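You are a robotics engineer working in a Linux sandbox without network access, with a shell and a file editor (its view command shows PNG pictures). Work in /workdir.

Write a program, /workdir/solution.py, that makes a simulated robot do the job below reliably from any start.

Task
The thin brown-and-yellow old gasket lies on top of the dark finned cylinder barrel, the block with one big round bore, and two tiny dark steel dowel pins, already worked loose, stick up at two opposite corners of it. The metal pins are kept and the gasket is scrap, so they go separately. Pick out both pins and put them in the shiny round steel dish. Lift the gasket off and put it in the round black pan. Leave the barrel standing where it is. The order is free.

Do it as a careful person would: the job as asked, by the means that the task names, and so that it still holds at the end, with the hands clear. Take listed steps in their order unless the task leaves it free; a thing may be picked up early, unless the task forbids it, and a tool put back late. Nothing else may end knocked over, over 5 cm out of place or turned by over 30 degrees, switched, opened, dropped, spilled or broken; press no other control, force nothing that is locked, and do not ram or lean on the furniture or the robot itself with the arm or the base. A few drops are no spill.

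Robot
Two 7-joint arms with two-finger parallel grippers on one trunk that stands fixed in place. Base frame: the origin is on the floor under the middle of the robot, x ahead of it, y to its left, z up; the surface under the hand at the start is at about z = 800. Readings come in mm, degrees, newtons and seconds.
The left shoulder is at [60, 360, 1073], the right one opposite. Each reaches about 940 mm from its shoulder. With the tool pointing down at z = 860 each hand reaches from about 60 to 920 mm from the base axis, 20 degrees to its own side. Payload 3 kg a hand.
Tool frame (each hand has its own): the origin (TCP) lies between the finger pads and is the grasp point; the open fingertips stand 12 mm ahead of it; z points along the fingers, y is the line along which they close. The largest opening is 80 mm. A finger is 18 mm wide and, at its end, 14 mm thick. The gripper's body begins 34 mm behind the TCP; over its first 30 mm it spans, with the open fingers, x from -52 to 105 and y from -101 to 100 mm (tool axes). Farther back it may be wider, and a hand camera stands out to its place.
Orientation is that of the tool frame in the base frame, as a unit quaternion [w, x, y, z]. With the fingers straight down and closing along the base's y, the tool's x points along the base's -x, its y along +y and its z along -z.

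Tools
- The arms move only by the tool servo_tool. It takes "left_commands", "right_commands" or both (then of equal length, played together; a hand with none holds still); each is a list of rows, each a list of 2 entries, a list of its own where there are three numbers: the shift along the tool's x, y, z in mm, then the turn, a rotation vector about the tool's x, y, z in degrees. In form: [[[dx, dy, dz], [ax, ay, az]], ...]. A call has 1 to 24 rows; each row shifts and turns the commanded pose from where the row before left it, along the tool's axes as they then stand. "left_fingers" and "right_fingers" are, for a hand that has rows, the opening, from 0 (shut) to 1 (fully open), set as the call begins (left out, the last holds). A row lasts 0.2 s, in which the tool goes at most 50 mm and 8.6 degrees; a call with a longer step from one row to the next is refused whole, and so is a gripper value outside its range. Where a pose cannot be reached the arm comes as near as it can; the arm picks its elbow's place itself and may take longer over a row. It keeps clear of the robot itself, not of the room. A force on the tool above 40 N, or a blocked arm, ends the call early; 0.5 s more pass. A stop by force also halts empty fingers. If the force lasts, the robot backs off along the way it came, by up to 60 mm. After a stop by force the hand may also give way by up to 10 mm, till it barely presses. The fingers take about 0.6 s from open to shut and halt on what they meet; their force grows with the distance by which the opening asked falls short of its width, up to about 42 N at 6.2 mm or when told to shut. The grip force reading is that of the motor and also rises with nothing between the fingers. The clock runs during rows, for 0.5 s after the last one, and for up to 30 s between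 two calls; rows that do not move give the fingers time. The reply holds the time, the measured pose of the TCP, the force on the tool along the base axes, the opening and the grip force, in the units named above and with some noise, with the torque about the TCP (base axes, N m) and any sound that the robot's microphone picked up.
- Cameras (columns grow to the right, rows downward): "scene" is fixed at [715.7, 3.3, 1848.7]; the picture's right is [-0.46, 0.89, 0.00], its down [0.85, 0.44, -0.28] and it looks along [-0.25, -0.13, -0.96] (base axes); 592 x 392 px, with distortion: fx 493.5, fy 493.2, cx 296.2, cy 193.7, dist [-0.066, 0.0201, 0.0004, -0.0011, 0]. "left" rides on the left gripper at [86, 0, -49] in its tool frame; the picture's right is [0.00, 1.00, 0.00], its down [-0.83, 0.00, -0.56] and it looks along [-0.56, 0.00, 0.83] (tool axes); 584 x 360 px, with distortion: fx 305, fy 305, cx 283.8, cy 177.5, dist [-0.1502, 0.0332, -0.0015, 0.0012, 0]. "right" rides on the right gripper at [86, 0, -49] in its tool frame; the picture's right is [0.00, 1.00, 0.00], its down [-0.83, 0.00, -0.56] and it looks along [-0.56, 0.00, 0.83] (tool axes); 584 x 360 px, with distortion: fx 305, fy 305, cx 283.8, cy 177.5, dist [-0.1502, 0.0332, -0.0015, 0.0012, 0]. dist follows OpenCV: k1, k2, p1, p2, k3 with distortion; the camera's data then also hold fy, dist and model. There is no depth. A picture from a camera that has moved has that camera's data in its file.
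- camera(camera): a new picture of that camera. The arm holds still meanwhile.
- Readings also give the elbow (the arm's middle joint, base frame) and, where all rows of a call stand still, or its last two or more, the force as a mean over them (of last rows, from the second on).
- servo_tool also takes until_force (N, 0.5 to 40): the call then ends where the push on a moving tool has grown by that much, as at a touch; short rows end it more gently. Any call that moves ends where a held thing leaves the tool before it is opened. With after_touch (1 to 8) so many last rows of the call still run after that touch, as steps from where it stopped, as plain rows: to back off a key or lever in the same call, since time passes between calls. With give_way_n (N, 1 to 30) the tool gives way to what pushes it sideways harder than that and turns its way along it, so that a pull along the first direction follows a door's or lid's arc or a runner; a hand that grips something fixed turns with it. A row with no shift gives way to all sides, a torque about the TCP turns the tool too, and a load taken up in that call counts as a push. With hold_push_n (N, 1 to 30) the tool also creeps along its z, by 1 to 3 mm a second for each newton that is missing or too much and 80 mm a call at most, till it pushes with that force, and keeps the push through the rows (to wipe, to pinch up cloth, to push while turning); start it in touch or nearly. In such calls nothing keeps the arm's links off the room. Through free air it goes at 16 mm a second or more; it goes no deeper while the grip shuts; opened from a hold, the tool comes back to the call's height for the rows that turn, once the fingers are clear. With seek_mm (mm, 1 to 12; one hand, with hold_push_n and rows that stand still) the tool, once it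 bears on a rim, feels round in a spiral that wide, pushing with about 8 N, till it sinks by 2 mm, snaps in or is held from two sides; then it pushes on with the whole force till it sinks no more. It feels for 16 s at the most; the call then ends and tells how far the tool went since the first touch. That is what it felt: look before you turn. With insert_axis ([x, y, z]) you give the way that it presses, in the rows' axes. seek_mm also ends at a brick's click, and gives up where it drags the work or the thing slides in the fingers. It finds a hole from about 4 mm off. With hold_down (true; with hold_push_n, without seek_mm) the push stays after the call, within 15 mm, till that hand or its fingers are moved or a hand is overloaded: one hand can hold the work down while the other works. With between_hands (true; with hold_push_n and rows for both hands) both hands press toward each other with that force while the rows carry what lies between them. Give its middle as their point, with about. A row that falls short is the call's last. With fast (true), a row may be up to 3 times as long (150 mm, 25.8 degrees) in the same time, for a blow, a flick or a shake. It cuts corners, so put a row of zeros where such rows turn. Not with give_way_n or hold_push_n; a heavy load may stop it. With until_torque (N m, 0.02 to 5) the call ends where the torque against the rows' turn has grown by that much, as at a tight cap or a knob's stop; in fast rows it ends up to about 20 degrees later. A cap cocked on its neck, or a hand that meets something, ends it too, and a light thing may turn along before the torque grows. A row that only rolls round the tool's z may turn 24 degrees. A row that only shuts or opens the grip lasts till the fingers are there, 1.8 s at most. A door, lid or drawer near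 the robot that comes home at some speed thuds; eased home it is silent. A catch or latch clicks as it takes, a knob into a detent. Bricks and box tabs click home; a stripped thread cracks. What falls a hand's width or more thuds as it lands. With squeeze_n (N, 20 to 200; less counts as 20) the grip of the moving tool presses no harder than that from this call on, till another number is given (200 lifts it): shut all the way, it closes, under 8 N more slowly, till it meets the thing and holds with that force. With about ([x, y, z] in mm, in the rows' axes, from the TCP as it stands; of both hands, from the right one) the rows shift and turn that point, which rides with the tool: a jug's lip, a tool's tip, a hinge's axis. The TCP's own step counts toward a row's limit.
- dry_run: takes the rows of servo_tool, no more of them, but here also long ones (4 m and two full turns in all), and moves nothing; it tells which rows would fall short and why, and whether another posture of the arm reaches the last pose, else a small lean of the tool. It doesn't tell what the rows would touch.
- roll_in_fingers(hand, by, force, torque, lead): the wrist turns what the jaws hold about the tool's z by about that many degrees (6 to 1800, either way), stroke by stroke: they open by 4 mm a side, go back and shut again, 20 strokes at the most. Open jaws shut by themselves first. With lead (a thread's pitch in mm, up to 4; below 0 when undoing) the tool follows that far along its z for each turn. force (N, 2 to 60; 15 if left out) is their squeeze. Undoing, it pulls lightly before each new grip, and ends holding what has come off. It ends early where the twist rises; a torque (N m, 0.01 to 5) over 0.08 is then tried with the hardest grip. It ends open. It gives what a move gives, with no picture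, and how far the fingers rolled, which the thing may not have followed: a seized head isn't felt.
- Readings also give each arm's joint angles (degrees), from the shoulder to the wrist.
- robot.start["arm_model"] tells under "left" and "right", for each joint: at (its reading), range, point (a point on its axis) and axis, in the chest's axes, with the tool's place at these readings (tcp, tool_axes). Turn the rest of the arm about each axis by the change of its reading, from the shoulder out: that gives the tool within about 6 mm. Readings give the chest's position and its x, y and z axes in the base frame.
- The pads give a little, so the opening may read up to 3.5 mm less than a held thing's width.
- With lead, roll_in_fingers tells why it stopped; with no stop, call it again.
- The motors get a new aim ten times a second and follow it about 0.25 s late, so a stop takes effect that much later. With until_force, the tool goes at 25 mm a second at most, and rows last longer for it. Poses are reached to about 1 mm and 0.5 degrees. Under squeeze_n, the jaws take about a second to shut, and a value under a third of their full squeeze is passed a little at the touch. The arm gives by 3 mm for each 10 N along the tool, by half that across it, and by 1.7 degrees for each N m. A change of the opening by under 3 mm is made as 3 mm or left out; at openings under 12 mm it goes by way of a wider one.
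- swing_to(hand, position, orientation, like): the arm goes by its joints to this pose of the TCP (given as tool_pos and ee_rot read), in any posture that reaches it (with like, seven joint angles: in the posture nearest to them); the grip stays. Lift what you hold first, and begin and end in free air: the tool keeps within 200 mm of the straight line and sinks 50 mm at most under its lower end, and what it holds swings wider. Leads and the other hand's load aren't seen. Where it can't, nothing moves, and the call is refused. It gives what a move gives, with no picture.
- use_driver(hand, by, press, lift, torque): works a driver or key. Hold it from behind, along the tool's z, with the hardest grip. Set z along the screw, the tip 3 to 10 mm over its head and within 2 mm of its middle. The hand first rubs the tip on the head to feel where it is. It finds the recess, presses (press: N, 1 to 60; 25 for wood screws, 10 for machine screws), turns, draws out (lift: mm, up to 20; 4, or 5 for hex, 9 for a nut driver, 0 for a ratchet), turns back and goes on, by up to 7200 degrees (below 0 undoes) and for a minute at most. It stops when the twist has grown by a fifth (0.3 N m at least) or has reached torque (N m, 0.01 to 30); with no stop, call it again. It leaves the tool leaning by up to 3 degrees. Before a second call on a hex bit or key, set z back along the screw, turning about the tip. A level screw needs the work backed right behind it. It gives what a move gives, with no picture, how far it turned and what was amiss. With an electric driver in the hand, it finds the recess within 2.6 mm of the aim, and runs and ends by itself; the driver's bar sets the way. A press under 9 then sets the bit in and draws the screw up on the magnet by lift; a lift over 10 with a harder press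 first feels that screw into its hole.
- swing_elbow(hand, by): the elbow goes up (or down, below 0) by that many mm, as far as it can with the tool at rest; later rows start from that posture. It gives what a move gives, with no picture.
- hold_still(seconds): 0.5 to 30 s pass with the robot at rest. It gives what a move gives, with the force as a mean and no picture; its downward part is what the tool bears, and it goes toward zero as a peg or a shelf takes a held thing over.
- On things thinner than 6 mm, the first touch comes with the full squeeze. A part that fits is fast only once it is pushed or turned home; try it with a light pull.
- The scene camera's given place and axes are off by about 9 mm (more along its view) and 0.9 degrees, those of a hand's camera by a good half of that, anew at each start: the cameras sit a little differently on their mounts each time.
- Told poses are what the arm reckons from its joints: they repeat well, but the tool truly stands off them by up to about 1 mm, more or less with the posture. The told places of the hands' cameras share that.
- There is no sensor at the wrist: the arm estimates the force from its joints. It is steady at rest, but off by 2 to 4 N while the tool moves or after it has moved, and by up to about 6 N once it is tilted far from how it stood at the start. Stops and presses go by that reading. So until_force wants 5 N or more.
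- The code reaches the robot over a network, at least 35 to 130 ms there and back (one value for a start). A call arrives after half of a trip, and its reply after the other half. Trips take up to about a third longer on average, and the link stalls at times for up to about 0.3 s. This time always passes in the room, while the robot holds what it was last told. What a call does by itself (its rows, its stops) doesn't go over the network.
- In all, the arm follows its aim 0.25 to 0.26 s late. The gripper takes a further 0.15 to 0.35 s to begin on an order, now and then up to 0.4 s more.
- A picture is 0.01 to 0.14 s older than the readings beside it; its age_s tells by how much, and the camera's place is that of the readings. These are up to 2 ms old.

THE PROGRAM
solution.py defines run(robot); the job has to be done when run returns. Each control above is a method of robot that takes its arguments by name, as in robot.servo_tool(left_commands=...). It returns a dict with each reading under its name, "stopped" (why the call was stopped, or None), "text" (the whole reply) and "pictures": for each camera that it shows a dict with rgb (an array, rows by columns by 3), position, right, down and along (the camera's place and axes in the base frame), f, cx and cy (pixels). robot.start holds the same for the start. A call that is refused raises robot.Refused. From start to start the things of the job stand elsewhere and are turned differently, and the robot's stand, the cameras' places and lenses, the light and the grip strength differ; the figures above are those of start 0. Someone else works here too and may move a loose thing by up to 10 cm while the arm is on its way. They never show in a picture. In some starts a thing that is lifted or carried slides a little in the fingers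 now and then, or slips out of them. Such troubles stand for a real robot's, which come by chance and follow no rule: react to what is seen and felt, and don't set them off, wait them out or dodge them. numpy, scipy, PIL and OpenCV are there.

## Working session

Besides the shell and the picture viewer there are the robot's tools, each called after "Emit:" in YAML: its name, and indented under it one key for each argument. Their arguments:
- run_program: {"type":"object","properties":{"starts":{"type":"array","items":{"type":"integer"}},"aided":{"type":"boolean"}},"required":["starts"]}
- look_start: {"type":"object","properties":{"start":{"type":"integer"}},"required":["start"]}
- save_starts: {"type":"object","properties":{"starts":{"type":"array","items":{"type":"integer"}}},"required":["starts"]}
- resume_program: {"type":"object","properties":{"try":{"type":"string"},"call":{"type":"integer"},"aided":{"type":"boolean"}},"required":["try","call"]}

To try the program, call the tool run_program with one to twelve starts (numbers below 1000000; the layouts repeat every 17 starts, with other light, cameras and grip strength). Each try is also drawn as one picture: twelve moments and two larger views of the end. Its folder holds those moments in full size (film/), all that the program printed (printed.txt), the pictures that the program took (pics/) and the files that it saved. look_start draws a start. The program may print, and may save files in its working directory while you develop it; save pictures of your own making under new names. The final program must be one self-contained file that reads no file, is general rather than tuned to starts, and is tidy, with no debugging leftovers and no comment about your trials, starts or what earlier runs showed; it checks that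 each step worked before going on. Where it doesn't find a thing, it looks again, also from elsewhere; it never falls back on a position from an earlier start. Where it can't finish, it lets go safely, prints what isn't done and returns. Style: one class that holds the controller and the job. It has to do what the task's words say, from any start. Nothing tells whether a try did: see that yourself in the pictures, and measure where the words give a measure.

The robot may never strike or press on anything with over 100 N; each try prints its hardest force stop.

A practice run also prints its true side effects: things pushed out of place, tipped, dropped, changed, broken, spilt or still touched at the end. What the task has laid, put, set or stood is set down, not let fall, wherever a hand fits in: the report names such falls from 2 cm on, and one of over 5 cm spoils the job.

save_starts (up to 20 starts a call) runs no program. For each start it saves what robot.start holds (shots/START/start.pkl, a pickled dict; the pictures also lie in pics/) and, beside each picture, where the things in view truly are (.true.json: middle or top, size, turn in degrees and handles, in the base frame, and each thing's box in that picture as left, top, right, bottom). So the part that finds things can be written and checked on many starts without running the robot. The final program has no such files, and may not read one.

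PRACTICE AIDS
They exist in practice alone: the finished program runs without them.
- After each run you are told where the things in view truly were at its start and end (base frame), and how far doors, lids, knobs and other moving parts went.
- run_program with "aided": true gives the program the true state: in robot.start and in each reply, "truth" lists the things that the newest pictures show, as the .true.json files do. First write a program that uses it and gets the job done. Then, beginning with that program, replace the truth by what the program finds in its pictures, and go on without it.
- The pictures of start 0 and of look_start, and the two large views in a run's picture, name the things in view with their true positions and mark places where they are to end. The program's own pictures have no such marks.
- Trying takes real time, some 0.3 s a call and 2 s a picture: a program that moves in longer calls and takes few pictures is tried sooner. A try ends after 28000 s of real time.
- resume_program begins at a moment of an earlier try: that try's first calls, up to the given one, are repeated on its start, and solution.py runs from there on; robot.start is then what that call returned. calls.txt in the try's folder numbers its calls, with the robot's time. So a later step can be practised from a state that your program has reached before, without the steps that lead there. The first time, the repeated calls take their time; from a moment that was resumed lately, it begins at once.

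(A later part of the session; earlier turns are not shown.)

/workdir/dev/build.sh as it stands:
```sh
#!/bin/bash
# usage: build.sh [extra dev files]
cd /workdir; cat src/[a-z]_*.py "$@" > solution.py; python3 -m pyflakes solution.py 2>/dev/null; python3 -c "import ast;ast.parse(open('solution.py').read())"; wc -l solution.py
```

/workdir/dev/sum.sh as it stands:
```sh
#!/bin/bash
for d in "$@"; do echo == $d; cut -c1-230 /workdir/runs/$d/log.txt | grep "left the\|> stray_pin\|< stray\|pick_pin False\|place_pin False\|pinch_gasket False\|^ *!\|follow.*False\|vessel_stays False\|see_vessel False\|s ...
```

```bash
cd /workdir && dev/sum.sh 052_start141 052_start143 052_start144 052_start145; grep -n "move_gasket" runs/052_start141/log.txt; sed -n '/> move_gasket/,$p' runs/052_start141/log.txt | grep -v "picture \|find_\|> lower\|< lower\|see_gasket\|calibrate" | cut -c1-215 | sed 's/^ *//' | head -150
```

```text
== 052_start141
    < vessel_stays False
      follow right ([704.0, -372.0, 872.0],z[0.0, -0.0, -1.0]) 14.00 -> False | t115.7 p[509.0, -256.8, 851.4] F[0.4, 0.4, -0.8] w0.2  the held thing left the tool;  q[3, 9, 9, 145, -4, 25, 7]
  < place_pin False
    > stray_pin right [509.0, -256.8, 851.4] 3
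    < stray_pin (2.35,[491.5, -246.8, 800.0],None)
    follow left ([440.6, 423.2, 996.9],z[0.4, 0.43, -0.81]) 16.00 -> False | t270.0 p[451.1, 280.7, 996.3] F[-1.2, -1.0, 0.2] w0.0 the held thing left the tool; t q[36, -28, -20, 163, -81, 39, 24]
    < see_gasket False
== 052_start143
    < vessel_stays False
== 052_start144
    < vessel_stays False
== 052_start145
184:> move_gasket left
603:< move_gasket None
> move_gasket left
> see_vessel left pan
follow left ([456.3, 418.8, 1019.5],z[-0.21, 0.15, -0.97]) -> True | t186.7 p[456.2, 419.0, 1019.1] F[-1.4, -0.5, 0.4] w80.0  q[7, -15, -11, 141, -13, 66, -31]
< see_vessel True
> inspect_barrel left
follow left ([547.2, -29.0, 967.3],z[-0.24, -0.29, -0.93]) -> True | t191.3 p[547.3, -29.6, 968.4] F[-0.1, -0.9, 0.0] w80.0  q[27, 21, 7, 106, 23, 57, 70]
follow left ([525.5, -50.1, 971.9],z[0.0, 0.0, -1.0]) -> True | t195.0 p[525.8, -50.5, 971.8] F[0.1, 0.4, 0.1] w80.0  q[33, 18, 8, 109, -3, 52, 43]
follow left ([528.8, -46.2, 971.9],z[0.0, -0.0, -1.0]) -> True | t199.6 p[528.4, -46.0, 972.2] F[-0.9, 0.1, 0.6] w80.0  q[22, 19, 19, 109, -7, 52, -34]
< inspect_barrel (pic,pic,pic)
> take_gasket left
> slide_over left (179.65,-486.40) (-26,25) 359.65
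> drag_gasket left 179.65 31.00
follow left ([551.6, -50.0, 927.7],z[0.0, -0.0, -1.0]) -> True | t205.2 p[552.0, -49.9, 927.3] F[-1.2, -0.8, 1.4] w40.0  q[33, 25, 7, 105, -3, 49, 41]
follow left ([551.6, -50.0, 907.7],z[-0.0, 0.0, -1.0]) 5.00 -> True | t206.6 p[552.2, -49.8, 907.6] F[-0.5, -0.5, 1.9] w40.0  q[33, 27, 6, 106, -4, 47, 41]
follow left ([551.6, -50.0, 895.7],z[-0.0, 0.0, -1.0]) 1.50 -> False | t208.7 p[551.7, -49.6, 901.9] F[-0.7, 0.3, 1.9] w40.0 he force on the tool changed by q[33, 27, 6, 106, -4, 46, 41]
push t214.1 p[522.8, -50.2, 901.5] F[1.3, 0.8, 7.3] T[-0.04, -0.26, -0.16] None ||  
follow left ([522.8, -50.2, 941.5],z[0.0, -0.0, -1.0]) 15.00 -> True | t215.3 p[521.1, -49.5, 937.5] F[0.1, -0.1, 0.4] w40.0  q[34, 20, 7, 111, -3, 47, 43]
follow left ([485.3, -49.8, 1012.8],z[0.0, 0.0, -1.0]) -> True | t217.7 p[485.3, -49.8, 1013.1] F[0.4, 0.0, 0.6] w80.0  q[35, 10, 9, 113, -2, 56, 45]
< drag_gasket 888.80
> drag_gasket left 179.65 15.89
follow left ([536.7, -50.5, 927.7],z[0.0, -0.0, -1.0]) -> True | t221.4 p[537.1, -50.4, 927.2] F[-1.3, 0.2, -1.0] w40.0  q[33, 23, 7, 108, -4, 48, 42]
follow left ([536.7, -50.5, 907.7],z[0.0, 0.0, -1.0]) 5.00 -> True | t222.9 p[537.1, -50.4, 908.2] F[-1.6, -0.2, 0.1] w40.0  q[33, 25, 7, 109, -4, 45, 43]
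follow left ([536.7, -50.5, 895.7],z[0.0, 0.0, -1.0]) 1.50 -> False | t225.0 p[537.5, -50.9, 901.8] F[-1.3, -0.4, 0.3] w40.0 he force on the tool changed by q[33, 26, 7, 109, -4, 45, 43]
push t228.6 p[523.6, -51.1, 901.8] F[2.0, 1.2, 9.3] T[0.09, 0.0, -0.09] None ||  
follow left ([523.6, -51.1, 941.8],z[0.01, -0.0, -1.0]) 15.00 -> True | t229.9 p[521.9, -50.3, 937.2] F[-0.5, -0.1, -1.8] w40.0  q[34, 20, 8, 111, -4, 47, 43]
follow left ([480.1, -50.3, 1009.6],z[0.0, 0.0, -1.0]) -> True | t232.2 p[480.4, -50.4, 1009.5] F[-0.3, 1.0, 0.3] w80.0  q[34, 10, 9, 114, -1, 55, 45]
< drag_gasket 889.10
> drag_gasket left 179.65 9.62
follow left ([528.5, -51.0, 927.7],z[0.0, -0.0, -1.0]) -> True | t235.7 p[528.8, -50.5, 927.4] F[0.0, -0.3, 1.1] w40.0  q[33, 22, 8, 110, -4, 47, 44]
follow left ([528.5, -51.0, 907.7],z[0.0, 0.0, -1.0]) 5.00 -> True | t237.1 p[528.4, -51.2, 908.4] F[-0.3, -0.4, 0.5] w40.0  q[33, 24, 7, 110, -4, 45, 44]
follow left ([528.5, -51.0, 895.7],z[0.0, 0.0, -1.0]) 1.50 -> False | t239.3 p[528.4, -51.4, 901.9] F[0.0, -0.8, 1.7] w40.0 he force on the tool changed by q[34, 25, 7, 110, -4, 44, 44]
push t242.2 p[520.5, -51.4, 901.7] F[3.0, -0.4, 8.8] T[0.18, -0.05, -0.03] None ||  
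follow left ([520.5, -51.4, 941.7],z[0.0, 0.0, -1.0]) 15.00 -> False | t243.4 p[518.3, -50.9, 937.0] F[0.3, 0.0, -0.7] w40.0  q[34, 20, 8, 111, -4, 48, 44]
follow left ([475.9, -50.9, 1008.4],z[0.0, 0.0, -1.0]) -> True | t245.8 p[476.0, -51.2, 1007.6] F[-1.0, -0.9, 0.2] w80.0  q[35, 10, 10, 115, -2, 54, 46]
< drag_gasket 889.00
< slide_over [477.6, -26.3, 889.0]
> pinch_gasket left [477.6, -26.3, 889.0] 359.65 30
> line_up left (([449.4, -26.1, 893.7],z[0.87, -0.01, -0.5]),([474.4, -26.3, 893.7],z[0.87, -0.01, -0.5]),([474.4, -26.3, 946.2],z[0.87, -0.01, -0.5]))
> swing left ([449.4, -26.1, 1080.0],z[0.87, -0.01, -0.5]) (45,20,-10,..7,55)
follow left ([476.2, -51.2, 1080.0],z[0.0, 0.0, -1.0]) 30.00 -> True | t248.0 p[475.8, -51.1, 1080.2] F[-0.7, -0.5, 0.1] w80.0  q[34, 6, 10, 109, -1, 64, 45]
< swing True | t250.8 p[448.9, -26.2, 1079.8] F[-1.1, 1.9, -1.0] w80.0  q[51, -8, 1, 138, -85, 43, 27]
< line_up True
follow left ([449.4, -26.1, 933.7],z[0.87, -0.01, -0.5]) -> True | t252.4 p[448.8, -26.8, 934.1] F[-0.9, 0.6, -0.9] w29.8  q[55, 9, -1, 137, -102, 45, 52]
follow left ([449.4, -26.1, 893.7],z[0.87, -0.01, -0.5]) 5.00 -> True | t254.8 p[449.6, -26.1, 893.1] F[-0.9, 1.2, 0.1] w29.8  q[55, 15, -1, 136, -106, 46, 56]
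follow left ([474.4, -26.3, 893.7],z[0.87, -0.01, -0.5]) 3.00 -> True | t257.3 p[474.7, -25.8, 893.3] F[-1.1, 1.9, -0.3] w29.8  q[53, 16, -2, 133, -108, 44, 57]
grip left 0 -> None | t260.3 p[474.4, -26.2, 896.5] F[-0.2, 1.9, 3.9] w7.7 
follow left ([474.4, -26.3, 946.2],z[0.87, -0.01, -0.5]) 4.00 -> True | t263.5 p[474.6, -25.2, 942.4] F[0.2, 1.5, -1.1] w1.0  q[52, 9, -2, 134, -102, 42, 48]
> holds_gasket left
< holds_gasket True
< pinch_gasket True
< take_gasket [-26.3, 0.0, 39.9]
> lay_gasket left [-26.3, 0.0, 39.9]
follow left ([440.6, 423.2, 996.9],z[0.4, 0.43, -0.81]) 16.00 -> False | t270.0 p[451.1, 280.7, 996.3] F[-1.2, -1.0, 0.2] w0.0 the held thing left the tool; t q[36, -28, -20, 163, -81, 39, 24]
> holds_gasket left
< holds_gasket False
< lay_gasket None
> swing left ([420.0, 470.0, 1150.0],z[0.0, -0.0, -1.0]) (0,-20,0,..7,0)
follow left ([451.1, 280.7, 1080.0],z[0.6, 0.34, -0.72]) 30.00 -> True | t272.3 p[452.0, 280.8, 1080.1] F[-0.8, 1.0, -0.4] w0.0  q[37, -39, -17, 160, -66, 48, 7]
< swing True | t274.3 p[420.3, 469.9, 1150.1] F[0.2, -0.5, 0.8] w0.0  q[11, -36, -23, 138, -14, 75, -23]
> gasket_in_pan left
> see_vessel left pan
follow left ([456.3, 418.8, 1019.5],z[-0.21, 0.15, -0.97]) -> True | t277.1 p[455.3, 418.6, 1018.9] F[-0.5, -1.1, 0.9] w80.0  q[18, -16, -21, 141, -16, 67, -29]
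< see_vessel True
follow left ([435.2, 414.0, 927.7],z[0.0, 0.0, -1.0]) -> True | t280.9 p[435.7, 414.6, 928.1] F[-1.1, -0.1, 1.2] w80.0  q[12, -15, -22, 158, -10, 35, 0]
follow left ([468.2, 412.4, 929.6],z[-0.21, 0.15, -0.97]) -> True | t285.1 p[467.9, 412.2, 929.1] F[-1.3, -0.8, 1.0] w80.0  q[17, -4, -21, 144, -13, 52, -29]
< gasket_in_pan False
> seek_gasket left [451.1, 280.7, 996.3]
follow left ([427.9, 297.0, 1013.7],z[-0.21, 0.15, -0.97]) -> True | t288.5 p[428.3, 297.3, 1014.5] F[-0.8, -1.1, 0.7] w80.0  q[26, -18, -13, 144, -10, 68, -16]
follow left ([367.8, 193.7, 927.7],z[0.0, 0.0, -1.0]) -> True | t292.5 p[368.0, 193.4, 927.8] F[0.1, 0.7, -0.3] w80.0  q[28, -19, 0, 164, 0, 35, 28]
< seek_gasket True
> take_gasket left
> see_table_edge left
follow left ([282.2, 58.4, 1015.6],z[-0.24, -0.29, -0.93]) -> True | t296.5 p[282.1, 58.1, 1015.0] F[-0.9, 0.4, 0.4] w80.0  q[36, -27, 8, 155, 32, 54, 74]
follow left ([200.9, 60.0, 999.1],z[0.0, 0.0, -1.0]) -> True | t300.3 p[201.0, 60.0, 998.9] F[-1.2, -1.0, 0.4] w80.0  q[47, -35, 19, 162, 13, 52, 54]
follow left ([269.2, 141.4, 999.1],z[0.0, -0.0, -1.0]) -> True | t304.9 p[268.7, 141.0, 998.4] F[-0.5, -0.1, 0.5] w80.0  q[54, -41, -8, 167, -7, 53, -28]
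< see_table_edge None
> bring_to_table_edge left
> drag_gasket left -117.20 80
follow left ([411.2, 211.5, 838.9],z[-0.0, -0.0, -1.0]) -> True | t311.2 p[411.6, 211.5, 838.8] F[-0.4, -0.3, 0.1] w39.8  q[59, 3, -35, 159, 6, 18, -99]
follow left ([411.2, 211.5, 818.9],z[-0.0, -0.01, -1.0]) 5.00 -> True | t312.7 p[411.0, 211.3, 818.9] F[-0.1, -0.2, 1.7] w39.8  q[57, 8, -30, 158, 16, 15, -106]
follow left ([411.2, 211.5, 806.9],z[-0.0, -0.01, -1.0]) 1.50 -> False | t314.4 p[411.0, 210.9, 813.6] F[-0.6, -0.1, 2.5] w39.8 he force on the tool changed by q[56, 9, -28, 158, 19, 14, -108]
push t316.6 p[407.6, 204.3, 813.6] F[-1.2, 0.4, 2.3] T[-0.05, -0.12, -0.12] stopped in row 8 (left hand): the force on the tool passed its limit at 40 N (the readings are from after the stop); the commanded 
follow left ([407.6, 204.3, 853.6],z[0.0, -0.0, -1.0]) 15.00 -> True | t317.9 p[407.4, 204.3, 853.8] F[0.3, 0.0, 0.4] w39.8  q[59, 0, -35, 159, -1, 20, -92]
follow left ([346.1, 158.1, 934.1],z[0.0, 0.0, -1.0]) -> True | t322.8 p[346.4, 156.9, 933.9] F[0.1, -1.5, -0.8] w79.8  q[40, -20, -5, 163, -3, 36, 38]
< drag_gasket 800.90
> drag_gasket left -117.35 80
follow left ([411.0, 209.9, 838.9],z[-0.0, -0.0, -1.0]) -> True | t330.9 p[410.0, 210.2, 838.6] F[-0.3, 0.6, 0.5] w39.8  q[59, 3, -34, 159, 6, 18, -98]
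follow left ([411.0, 209.9, 818.9],z[-0.0, -0.0, -1.0]) 5.00 -> True | t332.4 p[411.4, 210.0, 818.9] F[0.2, -0.6, 1.2] w39.8  q[57, 8, -30, 158, 16, 15, -105]
follow left ([411.0, 209.9, 806.9],z[-0.0, -0.0, -1.0]) 1.50 -> False | t334.4 p[411.8, 210.3, 813.7] F[1.2, -0.9, 2.0] w39.8 he force on the tool changed by q[59, 9, -31, 158, 20, 14, -109]
push t337.2 p[401.5, 190.2, 813.7] F[-0.1, 0.0, 0.4] T[0.0, -0.15, -0.03] stopped in row 12 (left hand): the force on the tool passed its limit at 40 N (the readings are from after the stop); the commanded p
follow left ([401.5, 190.2, 853.7],z[0.0, -0.0, -1.0]) 15.00 -> True | t338.4 p[401.8, 191.1, 853.8] F[-0.1, -0.1, -1.1] w39.8  q[65, 0, -39, 159, -1, 20, -89]
follow left ([345.7, 156.6, 934.1],z[0.0, 0.0, -1.0]) -> True | t343.4 p[345.5, 156.2, 933.7] F[-1.9, 0.5, 0.2] w79.8  q[43, -20, -8, 163, -5, 37, 39]
< drag_gasket 801.00
> drag_gasket left -117.63 80
follow left ([409.7, 205.3, 838.9],z[-0.0, -0.0, -1.0]) -> True | t351.6 p[409.9, 204.4, 839.3] F[-0.7, -0.3, 0.5] w39.8  q[66, 3, -40, 159, 8, 18, -99]
follow left ([409.7, 205.3, 818.9],z[-0.0, -0.01, -1.0]) 5.00 -> True | t353.2 p[409.2, 205.5, 818.4] F[0.0, -0.2, 0.9] w39.8  q[63, 8, -34, 158, 20, 15, -108]
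follow left ([409.7, 205.3, 806.9],z[-0.0, -0.01, -1.0]) 1.50 -> False | t355.0 p[409.5, 205.6, 813.7] F[-0.6, -0.2, 1.7] w39.8 he force on the tool changed by q[62, 9, -33, 158, 22, 14, -110]
push t358.1 p[396.9, 180.9, 813.8] F[-1.2, -0.9, 1.8] T[0.04, -0.1, -0.08] stopped in row 13 (left hand): the force on the tool passed its limit at 40 N (the readings are from after the stop); the commanded 
follow left ([396.9, 180.9, 853.8],z[0.0, -0.0, -1.0]) 15.00 -> True | t359.4 p[396.5, 180.8, 853.4] F[0.0, -0.8, 0.9] w39.8  q[68, 0, -40, 159, 0, 20, -89]
follow left ([344.2, 152.2, 934.1],z[0.0, 0.0, -1.0]) -> True | t364.4 p[343.9, 151.8, 934.5] F[-0.5, 0.3, -0.4] w79.8  q[47, -20, -12, 163, -7, 37, 41]
< drag_gasket 801.10
follow left ([420.0, 470.0, 1150.0],z[0.0, -0.0, -1.0]) -> True | t369.3 p[418.7, 471.4, 1148.5] F[-0.6, -0.2, -0.8] w79.8  q[31, -44, -37, 138, -25, 80, -13]
> drag_gasket right -117.68 80
follow right ([406.2, 198.9, 838.9],z[0.0, 0.0, -1.0]) -> True | t377.0 p[404.7, 199.1, 838.9] F[0.4, -0.8, -0.1] w39.8  q[27, 42, 34, 100, -31, 46, 15]
follow right ([406.2, 198.9, 818.9],z[-0.0, -0.0, -1.0]) 5.00 -> True | t378.6 p[406.1, 198.4, 818.9] F[0.5, -0.2, 0.9] w39.8  q[28, 44, 32, 100, -32, 45, 15]
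follow right ([406.2, 198.9, 806.9],z[-0.0, -0.0, -1.0]) 1.50 -> False | t380.9 p[406.9, 199.6, 813.2] F[0.2, 0.3, 1.1] w39.8 the force on the tool changed b q[29, 45, 32, 99, -32, 44, 15]
push t385.7 p[380.3, 147.1, 813.3] F[-0.1, 0.4, 0.6] T[0.06, -0.02, -0.04] stopped in row 21 (right hand): the force on the tool passed its limit at 40 N (the readings are from after the stop); the commanded
follow right ([380.3, 147.1, 853.3],z[-0.0, 0.0, -1.0]) 15.00 -> True | t386.9 p[380.1, 146.6, 853.2] F[1.4, 0.8, -1.0] w39.8  q[22, 32, 36, 115, -29, 41, 14]
follow right ([340.6, 145.7, 934.1],z[0.0, 0.0, -1.0]) -> True | t389.9 p[339.9, 146.5, 934.1] F[0.8, 0.0, 0.7] w79.8  q[29, 17, 32, 120, -13, 45, 70]
< drag_gasket 800.60
> drag_gasket right -115.80 80
follow right ([388.0, 174.7, 838.9],z[0.0, 0.0, -1.0]) -> True | t397.0 p[388.1, 174.2, 839.5] F[0.4, -0.6, 0.0] w39.7  q[25, 38, 34, 108, -31, 43, 13]
follow right ([388.0, 174.7, 818.9],z[-0.0, -0.0, -1.0]) 5.00 -> True | t398.6 p[388.3, 175.0, 818.7] F[0.8, 0.2, 1.2] w39.7  q[27, 40, 33, 107, -32, 41, 14]
follow right ([388.0, 174.7, 806.9],z[-0.0, -0.0, -1.0]) 1.50 -> False | t400.7 p[387.8, 175.3, 813.2] F[0.7, -0.5, 0.3] w39.7 the force on the tool changed b q[27, 41, 32, 107, -32, 41, 15]
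push t406.1 p[354.0, 105.0, 813.1] F[2.6, 3.4, 8.7] T[0.18, 0.05, -0.02] None ||  
follow right ([354.0, 105.0, 853.1],z[0.0, 0.0, -1.0]) 15.00 -> False | t407.4 p[353.2, 102.8, 848.6] F[0.7, -0.4, -0.9] w39.7  q[18, 26, 37, 126, -28, 35, 12]
follow right ([324.2, 120.7, 934.1],z[0.0, 0.0, -1.0]) -> True | t411.1 p[324.3, 121.3, 933.6] F[0.7, -0.4, 0.3] w79.7  q[25, 13, 36, 126, -11, 43, 69]
< drag_gasket 800.40
> drag_gasket right -116.05 80
follow right ([375.7, 148.7, 838.9],z[0.0, 0.0, -1.0]) -> True | t417.6 p[375.8, 148.5, 839.9] F[0.3, 1.5, 0.7] w39.8  q[22, 34, 36, 115, -31, 40, 14]
follow right ([375.7, 148.7, 818.9],z[0.0, -0.0, -1.0]) 5.00 -> True | t419.2 p[375.5, 148.3, 818.3] F[0.6, 0.1, -0.1] w39.8  q[24, 37, 34, 114, -33, 38, 16]
follow right ([375.7, 148.7, 806.9],z[0.0, -0.0, -1.0]) 1.50 -> False | t421.2 p[376.2, 149.4, 813.3] F[0.4, 1.0, 0.6] w39.8 the force on the tool changed b q[24, 37, 33, 114, -33, 38, 16]
push t426.6 p[342.3, 79.2, 813.1] F[2.4, 3.9, 9.7] T[0.32, 0.19, 0.12] None ||  
follow right ([342.3, 79.2, 853.1],z[0.01, 0.01, -1.0]) 15.00 -> False | t427.9 p[340.9, 76.7, 848.1] F[0.6, -0.1, -1.3] w39.8  q[15, 23, 39, 132, -27, 32, 12]
follow right ([311.6, 94.8, 934.1],z[0.0, 0.0, -1.0]) -> True | t430.8 p[311.3, 95.6, 934.5] F[0.7, -0.4, -0.1] w79.8  q[19, 8, 42, 132, -9, 41, 67]
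< drag_gasket 800.40
> drag_gasket right -116.43 79.82
follow right ([363.2, 121.7, 838.9],z[0.0, 0.0, -1.0]) -> True | t437.3 p[363.0, 121.1, 838.6] F[0.0, 0.4, -0.5] w39.8  q[18, 31, 38, 121, -32, 37, 16]
follow right ([363.2, 121.7, 818.9],z[-0.0, -0.0, -1.0]) 5.00 -> True | t438.8 p[363.6, 122.0, 819.1] F[1.2, -1.5, -0.2] w39.8  q[20, 33, 36, 120, -34, 35, 17]
follow right ([363.2, 121.7, 806.9],z[-0.0, -0.0, -1.0]) 1.50 -> False | t441.0 p[363.5, 122.0, 813.3] F[0.0, 0.8, 1.2] w39.8 the force on the tool changed b q[21, 34, 35, 120, -34, 35, 17]
push t446.4 p[328.4, 52.8, 813.3] F[1.1, 3.0, 7.9] T[0.25, -0.06, 0.08] None ||  
follow right ([328.4, 52.8, 853.3],z[0.0, 0.0, -1.0]) 15.00 -> True | t447.6 p[327.2, 51.1, 849.3] F[-0.4, -0.5, -0.7] w39.8  q[10, 19, 43, 138, -26, 30, 12]
follow right ([298.9, 68.0, 934.1],z[0.0, 0.0, -1.0]) -> True | t450.6 p[299.3, 67.7, 934.6] F[-0.8, 0.0, -0.4] w79.8  q[9, 3, 50, 138, -3, 39, 63]
< drag_gasket 800.60
> drag_gasket right -116.46 48.86
follow right ([349.5, 93.9, 838.9],z[0.0, 0.0, -1.0]) -> True | t457.1 p[349.0, 93.7, 838.9] F[0.9, 0.1, -0.9] w39.7  q[13, 28, 42, 127, -34, 35, 17]
follow right ([349.5, 93.9, 818.9],z[0.0, -0.01, -1.0]) 5.00 -> True | t458.7 p[349.9, 93.7, 818.8] F[-0.2, 0.2, -0.9] w39.7  q[15, 31, 39, 127, -36, 33, 19]
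follow right ([349.5, 93.9, 806.9],z[0.0, -0.01, -1.0]) 1.50 -> False | t460.6 p[349.1, 94.3, 813.5] F[-0.3, -0.3, 0.2] w39.7 the force on the tool changed b q[16, 31, 38, 126, -37, 33, 19]
push t466.0 p[328.9, 53.2, 813.1] F[2.2, 1.9, 9.3] T[0.18, 0.29, 0.1] None ||  
follow right ([328.9, 53.2, 853.1],z[0.0, 0.0, -1.0]) 15.00 -> False | t467.2 p[327.6, 51.0, 848.5] F[0.1, 0.0, -0.7] w39.7  q[7, 20, 46, 138, -29, 30, 14]
follow right ([296.3, 54.2, 927.7],z[0.0, 0.0, -1.0]) -> True | t470.2 p[296.7, 55.4, 928.7] F[0.3, 0.5, -0.7] w79.7  q[4, 2, 56, 140, -3, 38, 63]
< drag_gasket 800.40
> drag_gasket right -116.97 37.59
follow right ([344.8, 84.0, 838.9],z[0.0, 0.0, -1.0]) -> True | t477.1 p[345.1, 84.3, 838.9] F[0.5, 0.5, 0.0] w39.8  q[10, 28, 44, 130, -36, 34, 19]
follow right ([344.8, 84.0, 818.9],z[0.0, 0.0, -1.0]) 5.00 -> True | t478.7 p[344.6, 84.2, 818.7] F[1.5, -1.7, -0.2] w39.8  q[12, 30, 41, 129, -39, 32, 21]
follow right ([344.8, 84.0, 806.9],z[0.0, 0.0, -1.0]) 1.50 -> False | t480.5 p[344.7, 84.3, 813.4] F[-0.2, -0.4, 1.8] w39.8 the force on the tool changed b q[13, 31, 41, 129, -39, 32, 21]
push t485.9 p[328.6, 51.5, 813.3] F[1.1, 4.4, 9.3] T[0.01, -0.06, 0.02] None ||  
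follow right ([328.6, 51.5, 853.3],z[0.0, 0.01, -1.0]) 15.00 -> True | t487.1 p[327.7, 49.7, 849.6] F[0.1, 0.6, -1.2] w39.8  q[4, 21, 48, 138, -32, 30, 16]
follow right ([293.8, 49.4, 927.7],z[0.0, 0.0, -1.0]) -> True | t490.1 p[294.0, 50.4, 927.8] F[-0.2, -0.4, 0.3] w79.8  q[-1, 0, 61, 141, -1, 37, 61]
< drag_gasket 800.60
```

View /workdir/runs/052_start141/film.png

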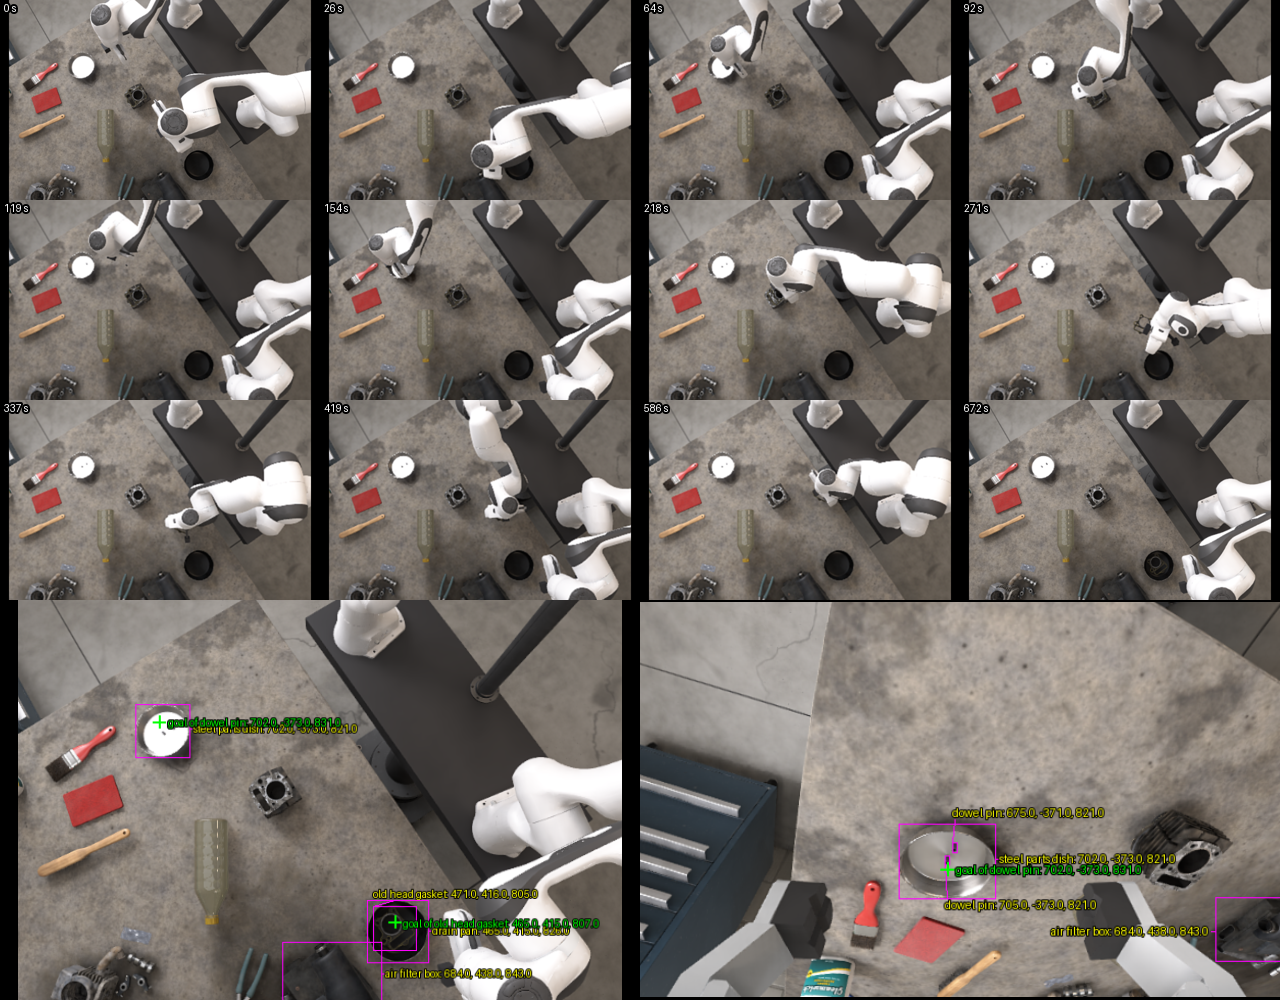

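```bash
cd /workdir && rm -rf /tmp/src_052 && cp -r src /tmp/src_052 && dev/build.sh && tail -5 solution.py && grep -c "_LOG\|pickle\|open(" solution.py
```

```text
1155 solution.py
            self.attempt(f"the {hand} hand is not clear", self.let_go, hand)


def run(robot):
    GasketJob(robot).run()
0
```

Emit:
run_program:
  starts: [153,154,155,156,157,158,159,160,161,162,163,164]

```text
start 153: the program ran to its end; ended at 239 s after 190 calls; force stops 0; side effects: none; picture: runs/053_start153/film.png
truly, at the start (base frame, mm): dowel pin middle [545.0, -30.0, 896.0], turned -90.0 degrees; steel parts dish middle [684.0, -271.0, 821.0], turned -70.0 degrees; dowel pin middle [515.0, 30.0, 896.0], turned -90.0 degrees; old head gasket middle [545.0, -6.0, 889.0], turned -90.0 degrees; drain pan middle [493.0, 160.0, 826.0], turned 96.0 degrees; cylinder barrel middle [540.0, -2.0, 844.0], turned -90.0 degrees; petrol bottle middle [782.0, 79.0, 843.0], turned 149.0 degrees; air filter box middle [684.0, 488.0, 843.0], turned -90.0 degrees; bottle cap middle [847.0, 188.0, 843.0], turned 149.0 degrees
truly, at the end (base frame, mm): dowel pin middle [660.0, -273.0, 821.0], turned -112.0 degrees; steel parts dish middle [684.0, -271.0, 821.0], turned -70.0 degrees; dowel pin middle [687.0, -269.0, 821.0], turned -126.0 degrees; old head gasket middle [496.0, 155.0, 805.0], turned -77.0 degrees; drain pan middle [494.0, 161.0, 826.0], turned 96.0 degrees; air filter box middle [684.0, 488.0, 843.0], turned -90.0 degrees; pressure plate middle [634.0, 595.0, 812.0], turned -90.0 degrees; large spanner middle [600.0, 675.0, 804.0], turned 144.0 degrees
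Both pins are in the dish.
The gasket is in the pan.

start 154: the program ran to its end; ended at 241 s after 187 calls; force stops 0; side effects: none; picture: runs/053_start154/film.png
truly, at the start (base frame, mm): dowel pin middle [595.0, -80.0, 896.0], turned -90.0 degrees; steel parts dish middle [496.0, -413.0, 821.0], turned -150.0 degrees; dowel pin middle [565.0, -20.0, 896.0], turned -90.0 degrees; old head gasket middle [595.0, -56.0, 889.0], turned -90.0 degrees; drain pan middle [466.0, 173.0, 826.0], turned 120.0 degrees; cylinder barrel middle [590.0, -52.0, 844.0], turned -90.0 degrees; petrol bottle middle [832.0, 29.0, 843.0], turned 149.0 degrees; bottle cap middle [897.0, 138.0, 843.0], turned 149.0 degrees; air filter box middle [734.0, 438.0, 843.0], turned -90.0 degrees; pliers middle [920.0, 320.0, 808.0], turned 38.0 degrees
truly, at the end (base frame, mm): dowel pin middle [468.0, -409.0, 821.0], turned -127.0 degrees; steel parts dish middle [496.0, -413.0, 821.0], turned -150.0 degrees; dowel pin middle [498.0, -413.0, 821.0], turned -128.0 degrees; old head gasket middle [469.0, 167.0, 805.0], turned -76.0 degrees; drain pan middle [466.0, 173.0, 826.0], turned 120.0 degrees; air filter box middle [734.0, 438.0, 843.0], turned -90.0 degrees; pressure plate middle [684.0, 545.0, 812.0], turned -90.0 degrees
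Both pins are in the dish.
The gasket is in the pan.

start 155: the program ran to its end; ended at 237 s after 191 calls; force stops 0; side effects: none; picture: runs/053_start155/film.png
truly, at the start (base frame, mm): dowel pin middle [545.0, 70.0, 896.0], turned -90.0 degrees; steel parts dish middle [764.0, -143.0, 821.0], turned 118.0 degrees; dowel pin middle [515.0, 130.0, 896.0], turned -90.0 degrees; old head gasket middle [545.0, 94.0, 889.0], turned -90.0 degrees; drain pan middle [480.0, 287.0, 826.0], turned 134.0 degrees; cylinder barrel middle [540.0, 98.0, 844.0], turned -90.0 degrees; petrol bottle middle [782.0, 179.0, 843.0], turned 149.0 degrees; air filter box middle [684.0, 588.0, 843.0], turned -90.0 degrees
truly, at the end (base frame, mm): dowel pin middle [738.0, -148.0, 821.0], turned -118.0 degrees; steel parts dish middle [764.0, -143.0, 821.0], turned 118.0 degrees; dowel pin middle [766.0, -141.0, 821.0], turned -118.0 degrees; old head gasket middle [484.0, 282.0, 805.0], turned -63.0 degrees; drain pan middle [480.0, 287.0, 826.0], turned 134.0 degrees; air filter box middle [684.0, 588.0, 843.0], turned -90.0 degrees
Both pins are in the dish.
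The gasket is in the pan.

start 156: the program ran to its end; ended at 307 s after 241 calls; force stops 0; side effects: none; picture: runs/053_start156/film.png
truly, at the start (base frame, mm): dowel pin middle [695.0, -80.0, 896.0], turned -90.0 degrees; steel parts dish middle [517.0, -349.0, 821.0], turned -68.0 degrees; dowel pin middle [665.0, -20.0, 896.0], turned -90.0 degrees; old head gasket middle [695.0, -56.0, 889.0], turned -90.0 degrees; drain pan middle [595.0, 124.0, 826.0], turned -10.0 degrees; cylinder barrel middle [690.0, -52.0, 844.0], turned -90.0 degrees
truly, at the end (base frame, mm): dowel pin middle [507.0, -374.0, 821.0], turned -157.0 degrees; steel parts dish middle [517.0, -349.0, 821.0], turned -68.0 degrees; dowel pin middle [520.0, -350.0, 821.0], turned -138.0 degrees; old head gasket middle [598.0, 120.0, 805.0], turned -74.0 degrees; drain pan middle [596.0, 125.0, 826.0], turned -11.0 degrees
Both pins are in the dish.
The gasket is in the pan.

start 157: the program ran to its end; ended at 340 s after 258 calls; force stops 0; side effects: none; picture: runs/053_start157/film.png
truly, at the start (base frame, mm): dowel pin middle [495.0, 20.0, 896.0], turned -90.0 degrees; steel parts dish middle [602.0, -268.0, 821.0], turned 116.0 degrees; dowel pin middle [465.0, 80.0, 896.0], turned -90.0 degrees; old head gasket middle [495.0, 44.0, 889.0], turned -90.0 degrees; drain pan middle [444.0, 283.0, 826.0], turned 61.0 degrees; cylinder barrel middle [490.0, 48.0, 844.0], turned -90.0 degrees; petrol bottle middle [732.0, 129.0, 843.0], turned 149.0 degrees; bottle cap middle [797.0, 238.0, 843.0], turned 149.0 degrees; air filter box middle [634.0, 538.0, 843.0], turned -90.0 degrees
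truly, at the end (base frame, mm): dowel pin middle [586.0, -269.0, 818.0], turned -80.0 degrees; steel parts dish middle [602.0, -268.0, 821.0], turned 116.0 degrees; dowel pin middle [632.0, -262.0, 821.0], turned -125.0 degrees; old head gasket middle [448.0, 277.0, 805.0], turned -65.0 degrees; drain pan middle [444.0, 283.0, 826.0], turned 61.0 degrees; air filter box middle [634.0, 538.0, 843.0], turned -90.0 degrees; large spanner middle [550.0, 725.0, 804.0], turned 144.0 degrees
Both pins are in the dish.
The gasket is in the pan.

start 158: the program ran to its end; ended at 667 s after 472 calls; force stops 19, the hardest at 60 N; side effects: none; picture: runs/053_start158/film.png
truly, at the start (base frame, mm): dowel pin middle [545.0, -80.0, 896.0], turned -90.0 degrees; steel parts dish middle [702.0, -373.0, 821.0], turned 74.0 degrees; dowel pin middle [515.0, -20.0, 896.0], turned -90.0 degrees; old head gasket middle [545.0, -56.0, 889.0], turned -90.0 degrees; drain pan middle [464.0, 414.0, 826.0], turned -136.0 degrees; cylinder barrel middle [540.0, -52.0, 844.0], turned -90.0 degrees; petrol bottle middle [782.0, 29.0, 843.0], turned 149.0 degrees; bottle cap middle [847.0, 138.0, 843.0], turned 149.0 degrees; air filter box middle [684.0, 438.0, 843.0], turned -90.0 degrees
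truly, at the end (base frame, mm): dowel pin middle [672.0, -373.0, 821.0], turned -121.0 degrees; steel parts dish middle [702.0, -373.0, 821.0], turned 74.0 degrees; dowel pin middle [704.0, -372.0, 821.0], turned -133.0 degrees; old head gasket middle [340.0, 100.0, 801.0], turned 88.0 degrees; drain pan middle [464.0, 414.0, 826.0], turned -136.0 degrees; air filter box middle [684.0, 438.0, 843.0], turned -90.0 degrees; pressure plate middle [634.0, 545.0, 812.0], turned -90.0 degrees; large spanner middle [600.0, 625.0, 804.0], turned 144.0 degrees; engine bracket middle [605.0, 648.0, 802.0], turned 144.0 degrees; medium spanner middle [592.0, 697.0, 803.0], turned 136.0 degrees
Both pins are in the dish.
Not done: the gasket is not in the pan (the gasket cannot be brought to the table's edge).

start 159: the program ran to its end; ended at 241 s after 188 calls; force stops 0; side effects: none; picture: runs/053_start159/film.png
truly, at the start (base frame, mm): dowel pin middle [695.0, -30.0, 896.0], turned -90.0 degrees; steel parts dish middle [867.0, -371.0, 821.0], turned 102.0 degrees; dowel pin middle [665.0, 30.0, 896.0], turned -90.0 degrees; old head gasket middle [695.0, -6.0, 889.0], turned -90.0 degrees; drain pan middle [489.0, 176.0, 826.0], turned 70.0 degrees; cylinder barrel middle [690.0, -2.0, 844.0], turned -90.0 degrees
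truly, at the end (base frame, mm): dowel pin middle [840.0, -370.0, 821.0], turned -122.0 degrees; steel parts dish middle [867.0, -371.0, 821.0], turned 102.0 degrees; dowel pin middle [870.0, -370.0, 821.0], turned -123.0 degrees; old head gasket middle [494.0, 175.0, 805.0], turned -70.0 degrees; drain pan middle [491.0, 180.0, 826.0], turned 69.0 degrees
Both pins are in the dish.
The gasket is in the pan.

start 160: the program ran to its end; ended at 246 s after 188 calls; force stops 0; side effects: none; picture: runs/053_start160/film.png
truly, at the start (base frame, mm): dowel pin middle [645.0, -80.0, 896.0], turned -90.0 degrees; steel parts dish middle [534.0, -230.0, 821.0], turned -5.0 degrees; dowel pin middle [615.0, -20.0, 896.0], turned -90.0 degrees; old head gasket middle [645.0, -56.0, 889.0], turned -90.0 degrees; drain pan middle [471.0, 220.0, 826.0], turned 12.0 degrees; cylinder barrel middle [640.0, -52.0, 844.0], turned -90.0 degrees; air filter box middle [784.0, 438.0, 843.0], turned -90.0 degrees; bottle cap middle [947.0, 138.0, 843.0], turned 149.0 degrees
truly, at the end (base frame, mm): dowel pin middle [508.0, -238.0, 821.0], turned -132.0 degrees; steel parts dish middle [534.0, -230.0, 821.0], turned -5.0 degrees; dowel pin middle [535.0, -228.0, 821.0], turned -104.0 degrees; old head gasket middle [472.0, 217.0, 805.0], turned -73.0 degrees; drain pan middle [471.0, 220.0, 826.0], turned 12.0 degrees
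Both pins are in the dish.
The gasket is in the pan.

start 161: the program ran to its end; ended at 262 s after 199 calls; force stops 0; side effects: none; picture: runs/053_start161/film.png
truly, at the start (base frame, mm): dowel pin middle [595.0, -30.0, 896.0], turned -90.0 degrees; steel parts dish middle [671.0, -324.0, 821.0], turned 79.0 degrees; dowel pin middle [565.0, 30.0, 896.0], turned -90.0 degrees; old head gasket middle [595.0, -6.0, 889.0], turned -90.0 degrees; drain pan middle [502.0, 372.0, 826.0], turned -73.0 degrees; cylinder barrel middle [590.0, -2.0, 844.0], turned -90.0 degrees; air filter box middle [734.0, 488.0, 843.0], turned -90.0 degrees; petrol bottle middle [832.0, 79.0, 843.0], turned 149.0 degrees; bottle cap middle [897.0, 188.0, 843.0], turned 149.0 degrees
truly, at the end (base frame, mm): dowel pin middle [638.0, -324.0, 821.0], turned -118.0 degrees; steel parts dish middle [671.0, -324.0, 821.0], turned 79.0 degrees; dowel pin middle [672.0, -322.0, 821.0], turned -131.0 degrees; old head gasket middle [506.0, 369.0, 805.0], turned -51.0 degrees; drain pan middle [502.0, 372.0, 826.0], turned -73.0 degrees; air filter box middle [734.0, 488.0, 843.0], turned -90.0 degrees
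Both pins are in the dish.
The gasket is in the pan.

start 162: the program ran to its end; ended at 262 s after 208 calls; force stops 0; side effects: none; picture: runs/053_start162/film.png
truly, at the start (base frame, mm): dowel pin middle [645.0, -80.0, 896.0], turned -90.0 degrees; steel parts dish middle [797.0, -366.0, 821.0], turned -69.0 degrees; dowel pin middle [615.0, -20.0, 896.0], turned -90.0 degrees; old head gasket middle [645.0, -56.0, 889.0], turned -90.0 degrees; drain pan middle [545.0, 305.0, 826.0], turned 126.0 degrees; cylinder barrel middle [640.0, -52.0, 844.0], turned -90.0 degrees; air filter box middle [784.0, 438.0, 843.0], turned -90.0 degrees; petrol bottle middle [882.0, 29.0, 843.0], turned 149.0 degrees
truly, at the end (base frame, mm): dowel pin middle [770.0, -366.0, 821.0], turned -137.0 degrees; steel parts dish middle [797.0, -366.0, 821.0], turned -69.0 degrees; dowel pin middle [800.0, -366.0, 821.0], turned -120.0 degrees; old head gasket middle [549.0, 304.0, 805.0], turned -52.0 degrees; drain pan middle [546.0, 307.0, 826.0], turned 126.0 degrees
Both pins are in the dish.
The gasket is in the pan.

start 163: the program ran to its end; ended at 227 s after 177 calls; force stops 0; side effects: none; picture: runs/053_start163/film.png
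truly, at the start (base frame, mm): dowel pin middle [645.0, -130.0, 896.0], turned -90.0 degrees; steel parts dish middle [747.0, -310.0, 821.0], turned 69.0 degrees; dowel pin middle [615.0, -70.0, 896.0], turned -90.0 degrees; old head gasket middle [645.0, -106.0, 889.0], turned -90.0 degrees; drain pan middle [494.0, 119.0, 826.0], turned -52.0 degrees; cylinder barrel middle [640.0, -102.0, 844.0], turned -90.0 degrees
truly, at the end (base frame, mm): dowel pin middle [719.0, -312.0, 821.0], turned -100.0 degrees; steel parts dish middle [747.0, -310.0, 821.0], turned 69.0 degrees; dowel pin middle [751.0, -309.0, 821.0], turned -117.0 degrees; old head gasket middle [496.0, 114.0, 805.0], turned -82.0 degrees; drain pan middle [494.0, 119.0, 826.0], turned -52.0 degrees
Both pins are in the dish.
The gasket is in the pan.

start 164: the program ran to its end; ended at 219 s after 178 calls; force stops 0; side effects: none; picture: runs/053_start164/film.png
truly, at the start (base frame, mm): dowel pin middle [695.0, -30.0, 896.0], turned -90.0 degrees; steel parts dish middle [753.0, -289.0, 821.0], turned 167.0 degrees; dowel pin middle [665.0, 30.0, 896.0], turned -90.0 degrees; old head gasket middle [695.0, -6.0, 889.0], turned -90.0 degrees; drain pan middle [519.0, 220.0, 826.0], turned 129.0 degrees; cylinder barrel middle [690.0, -2.0, 844.0], turned -90.0 degrees; air filter box middle [834.0, 488.0, 843.0], turned -90.0 degrees
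truly, at the end (base frame, mm): dowel pin middle [725.0, -290.0, 821.0], turned -115.0 degrees; steel parts dish middle [753.0, -289.0, 821.0], turned 167.0 degrees; dowel pin middle [755.0, -288.0, 821.0], turned -114.0 degrees; old head gasket middle [521.0, 215.0, 805.0], turned -75.0 degrees; drain pan middle [519.0, 220.0, 826.0], turned 129.0 degrees
Both pins are in the dish.
The gasket is in the pan.
```

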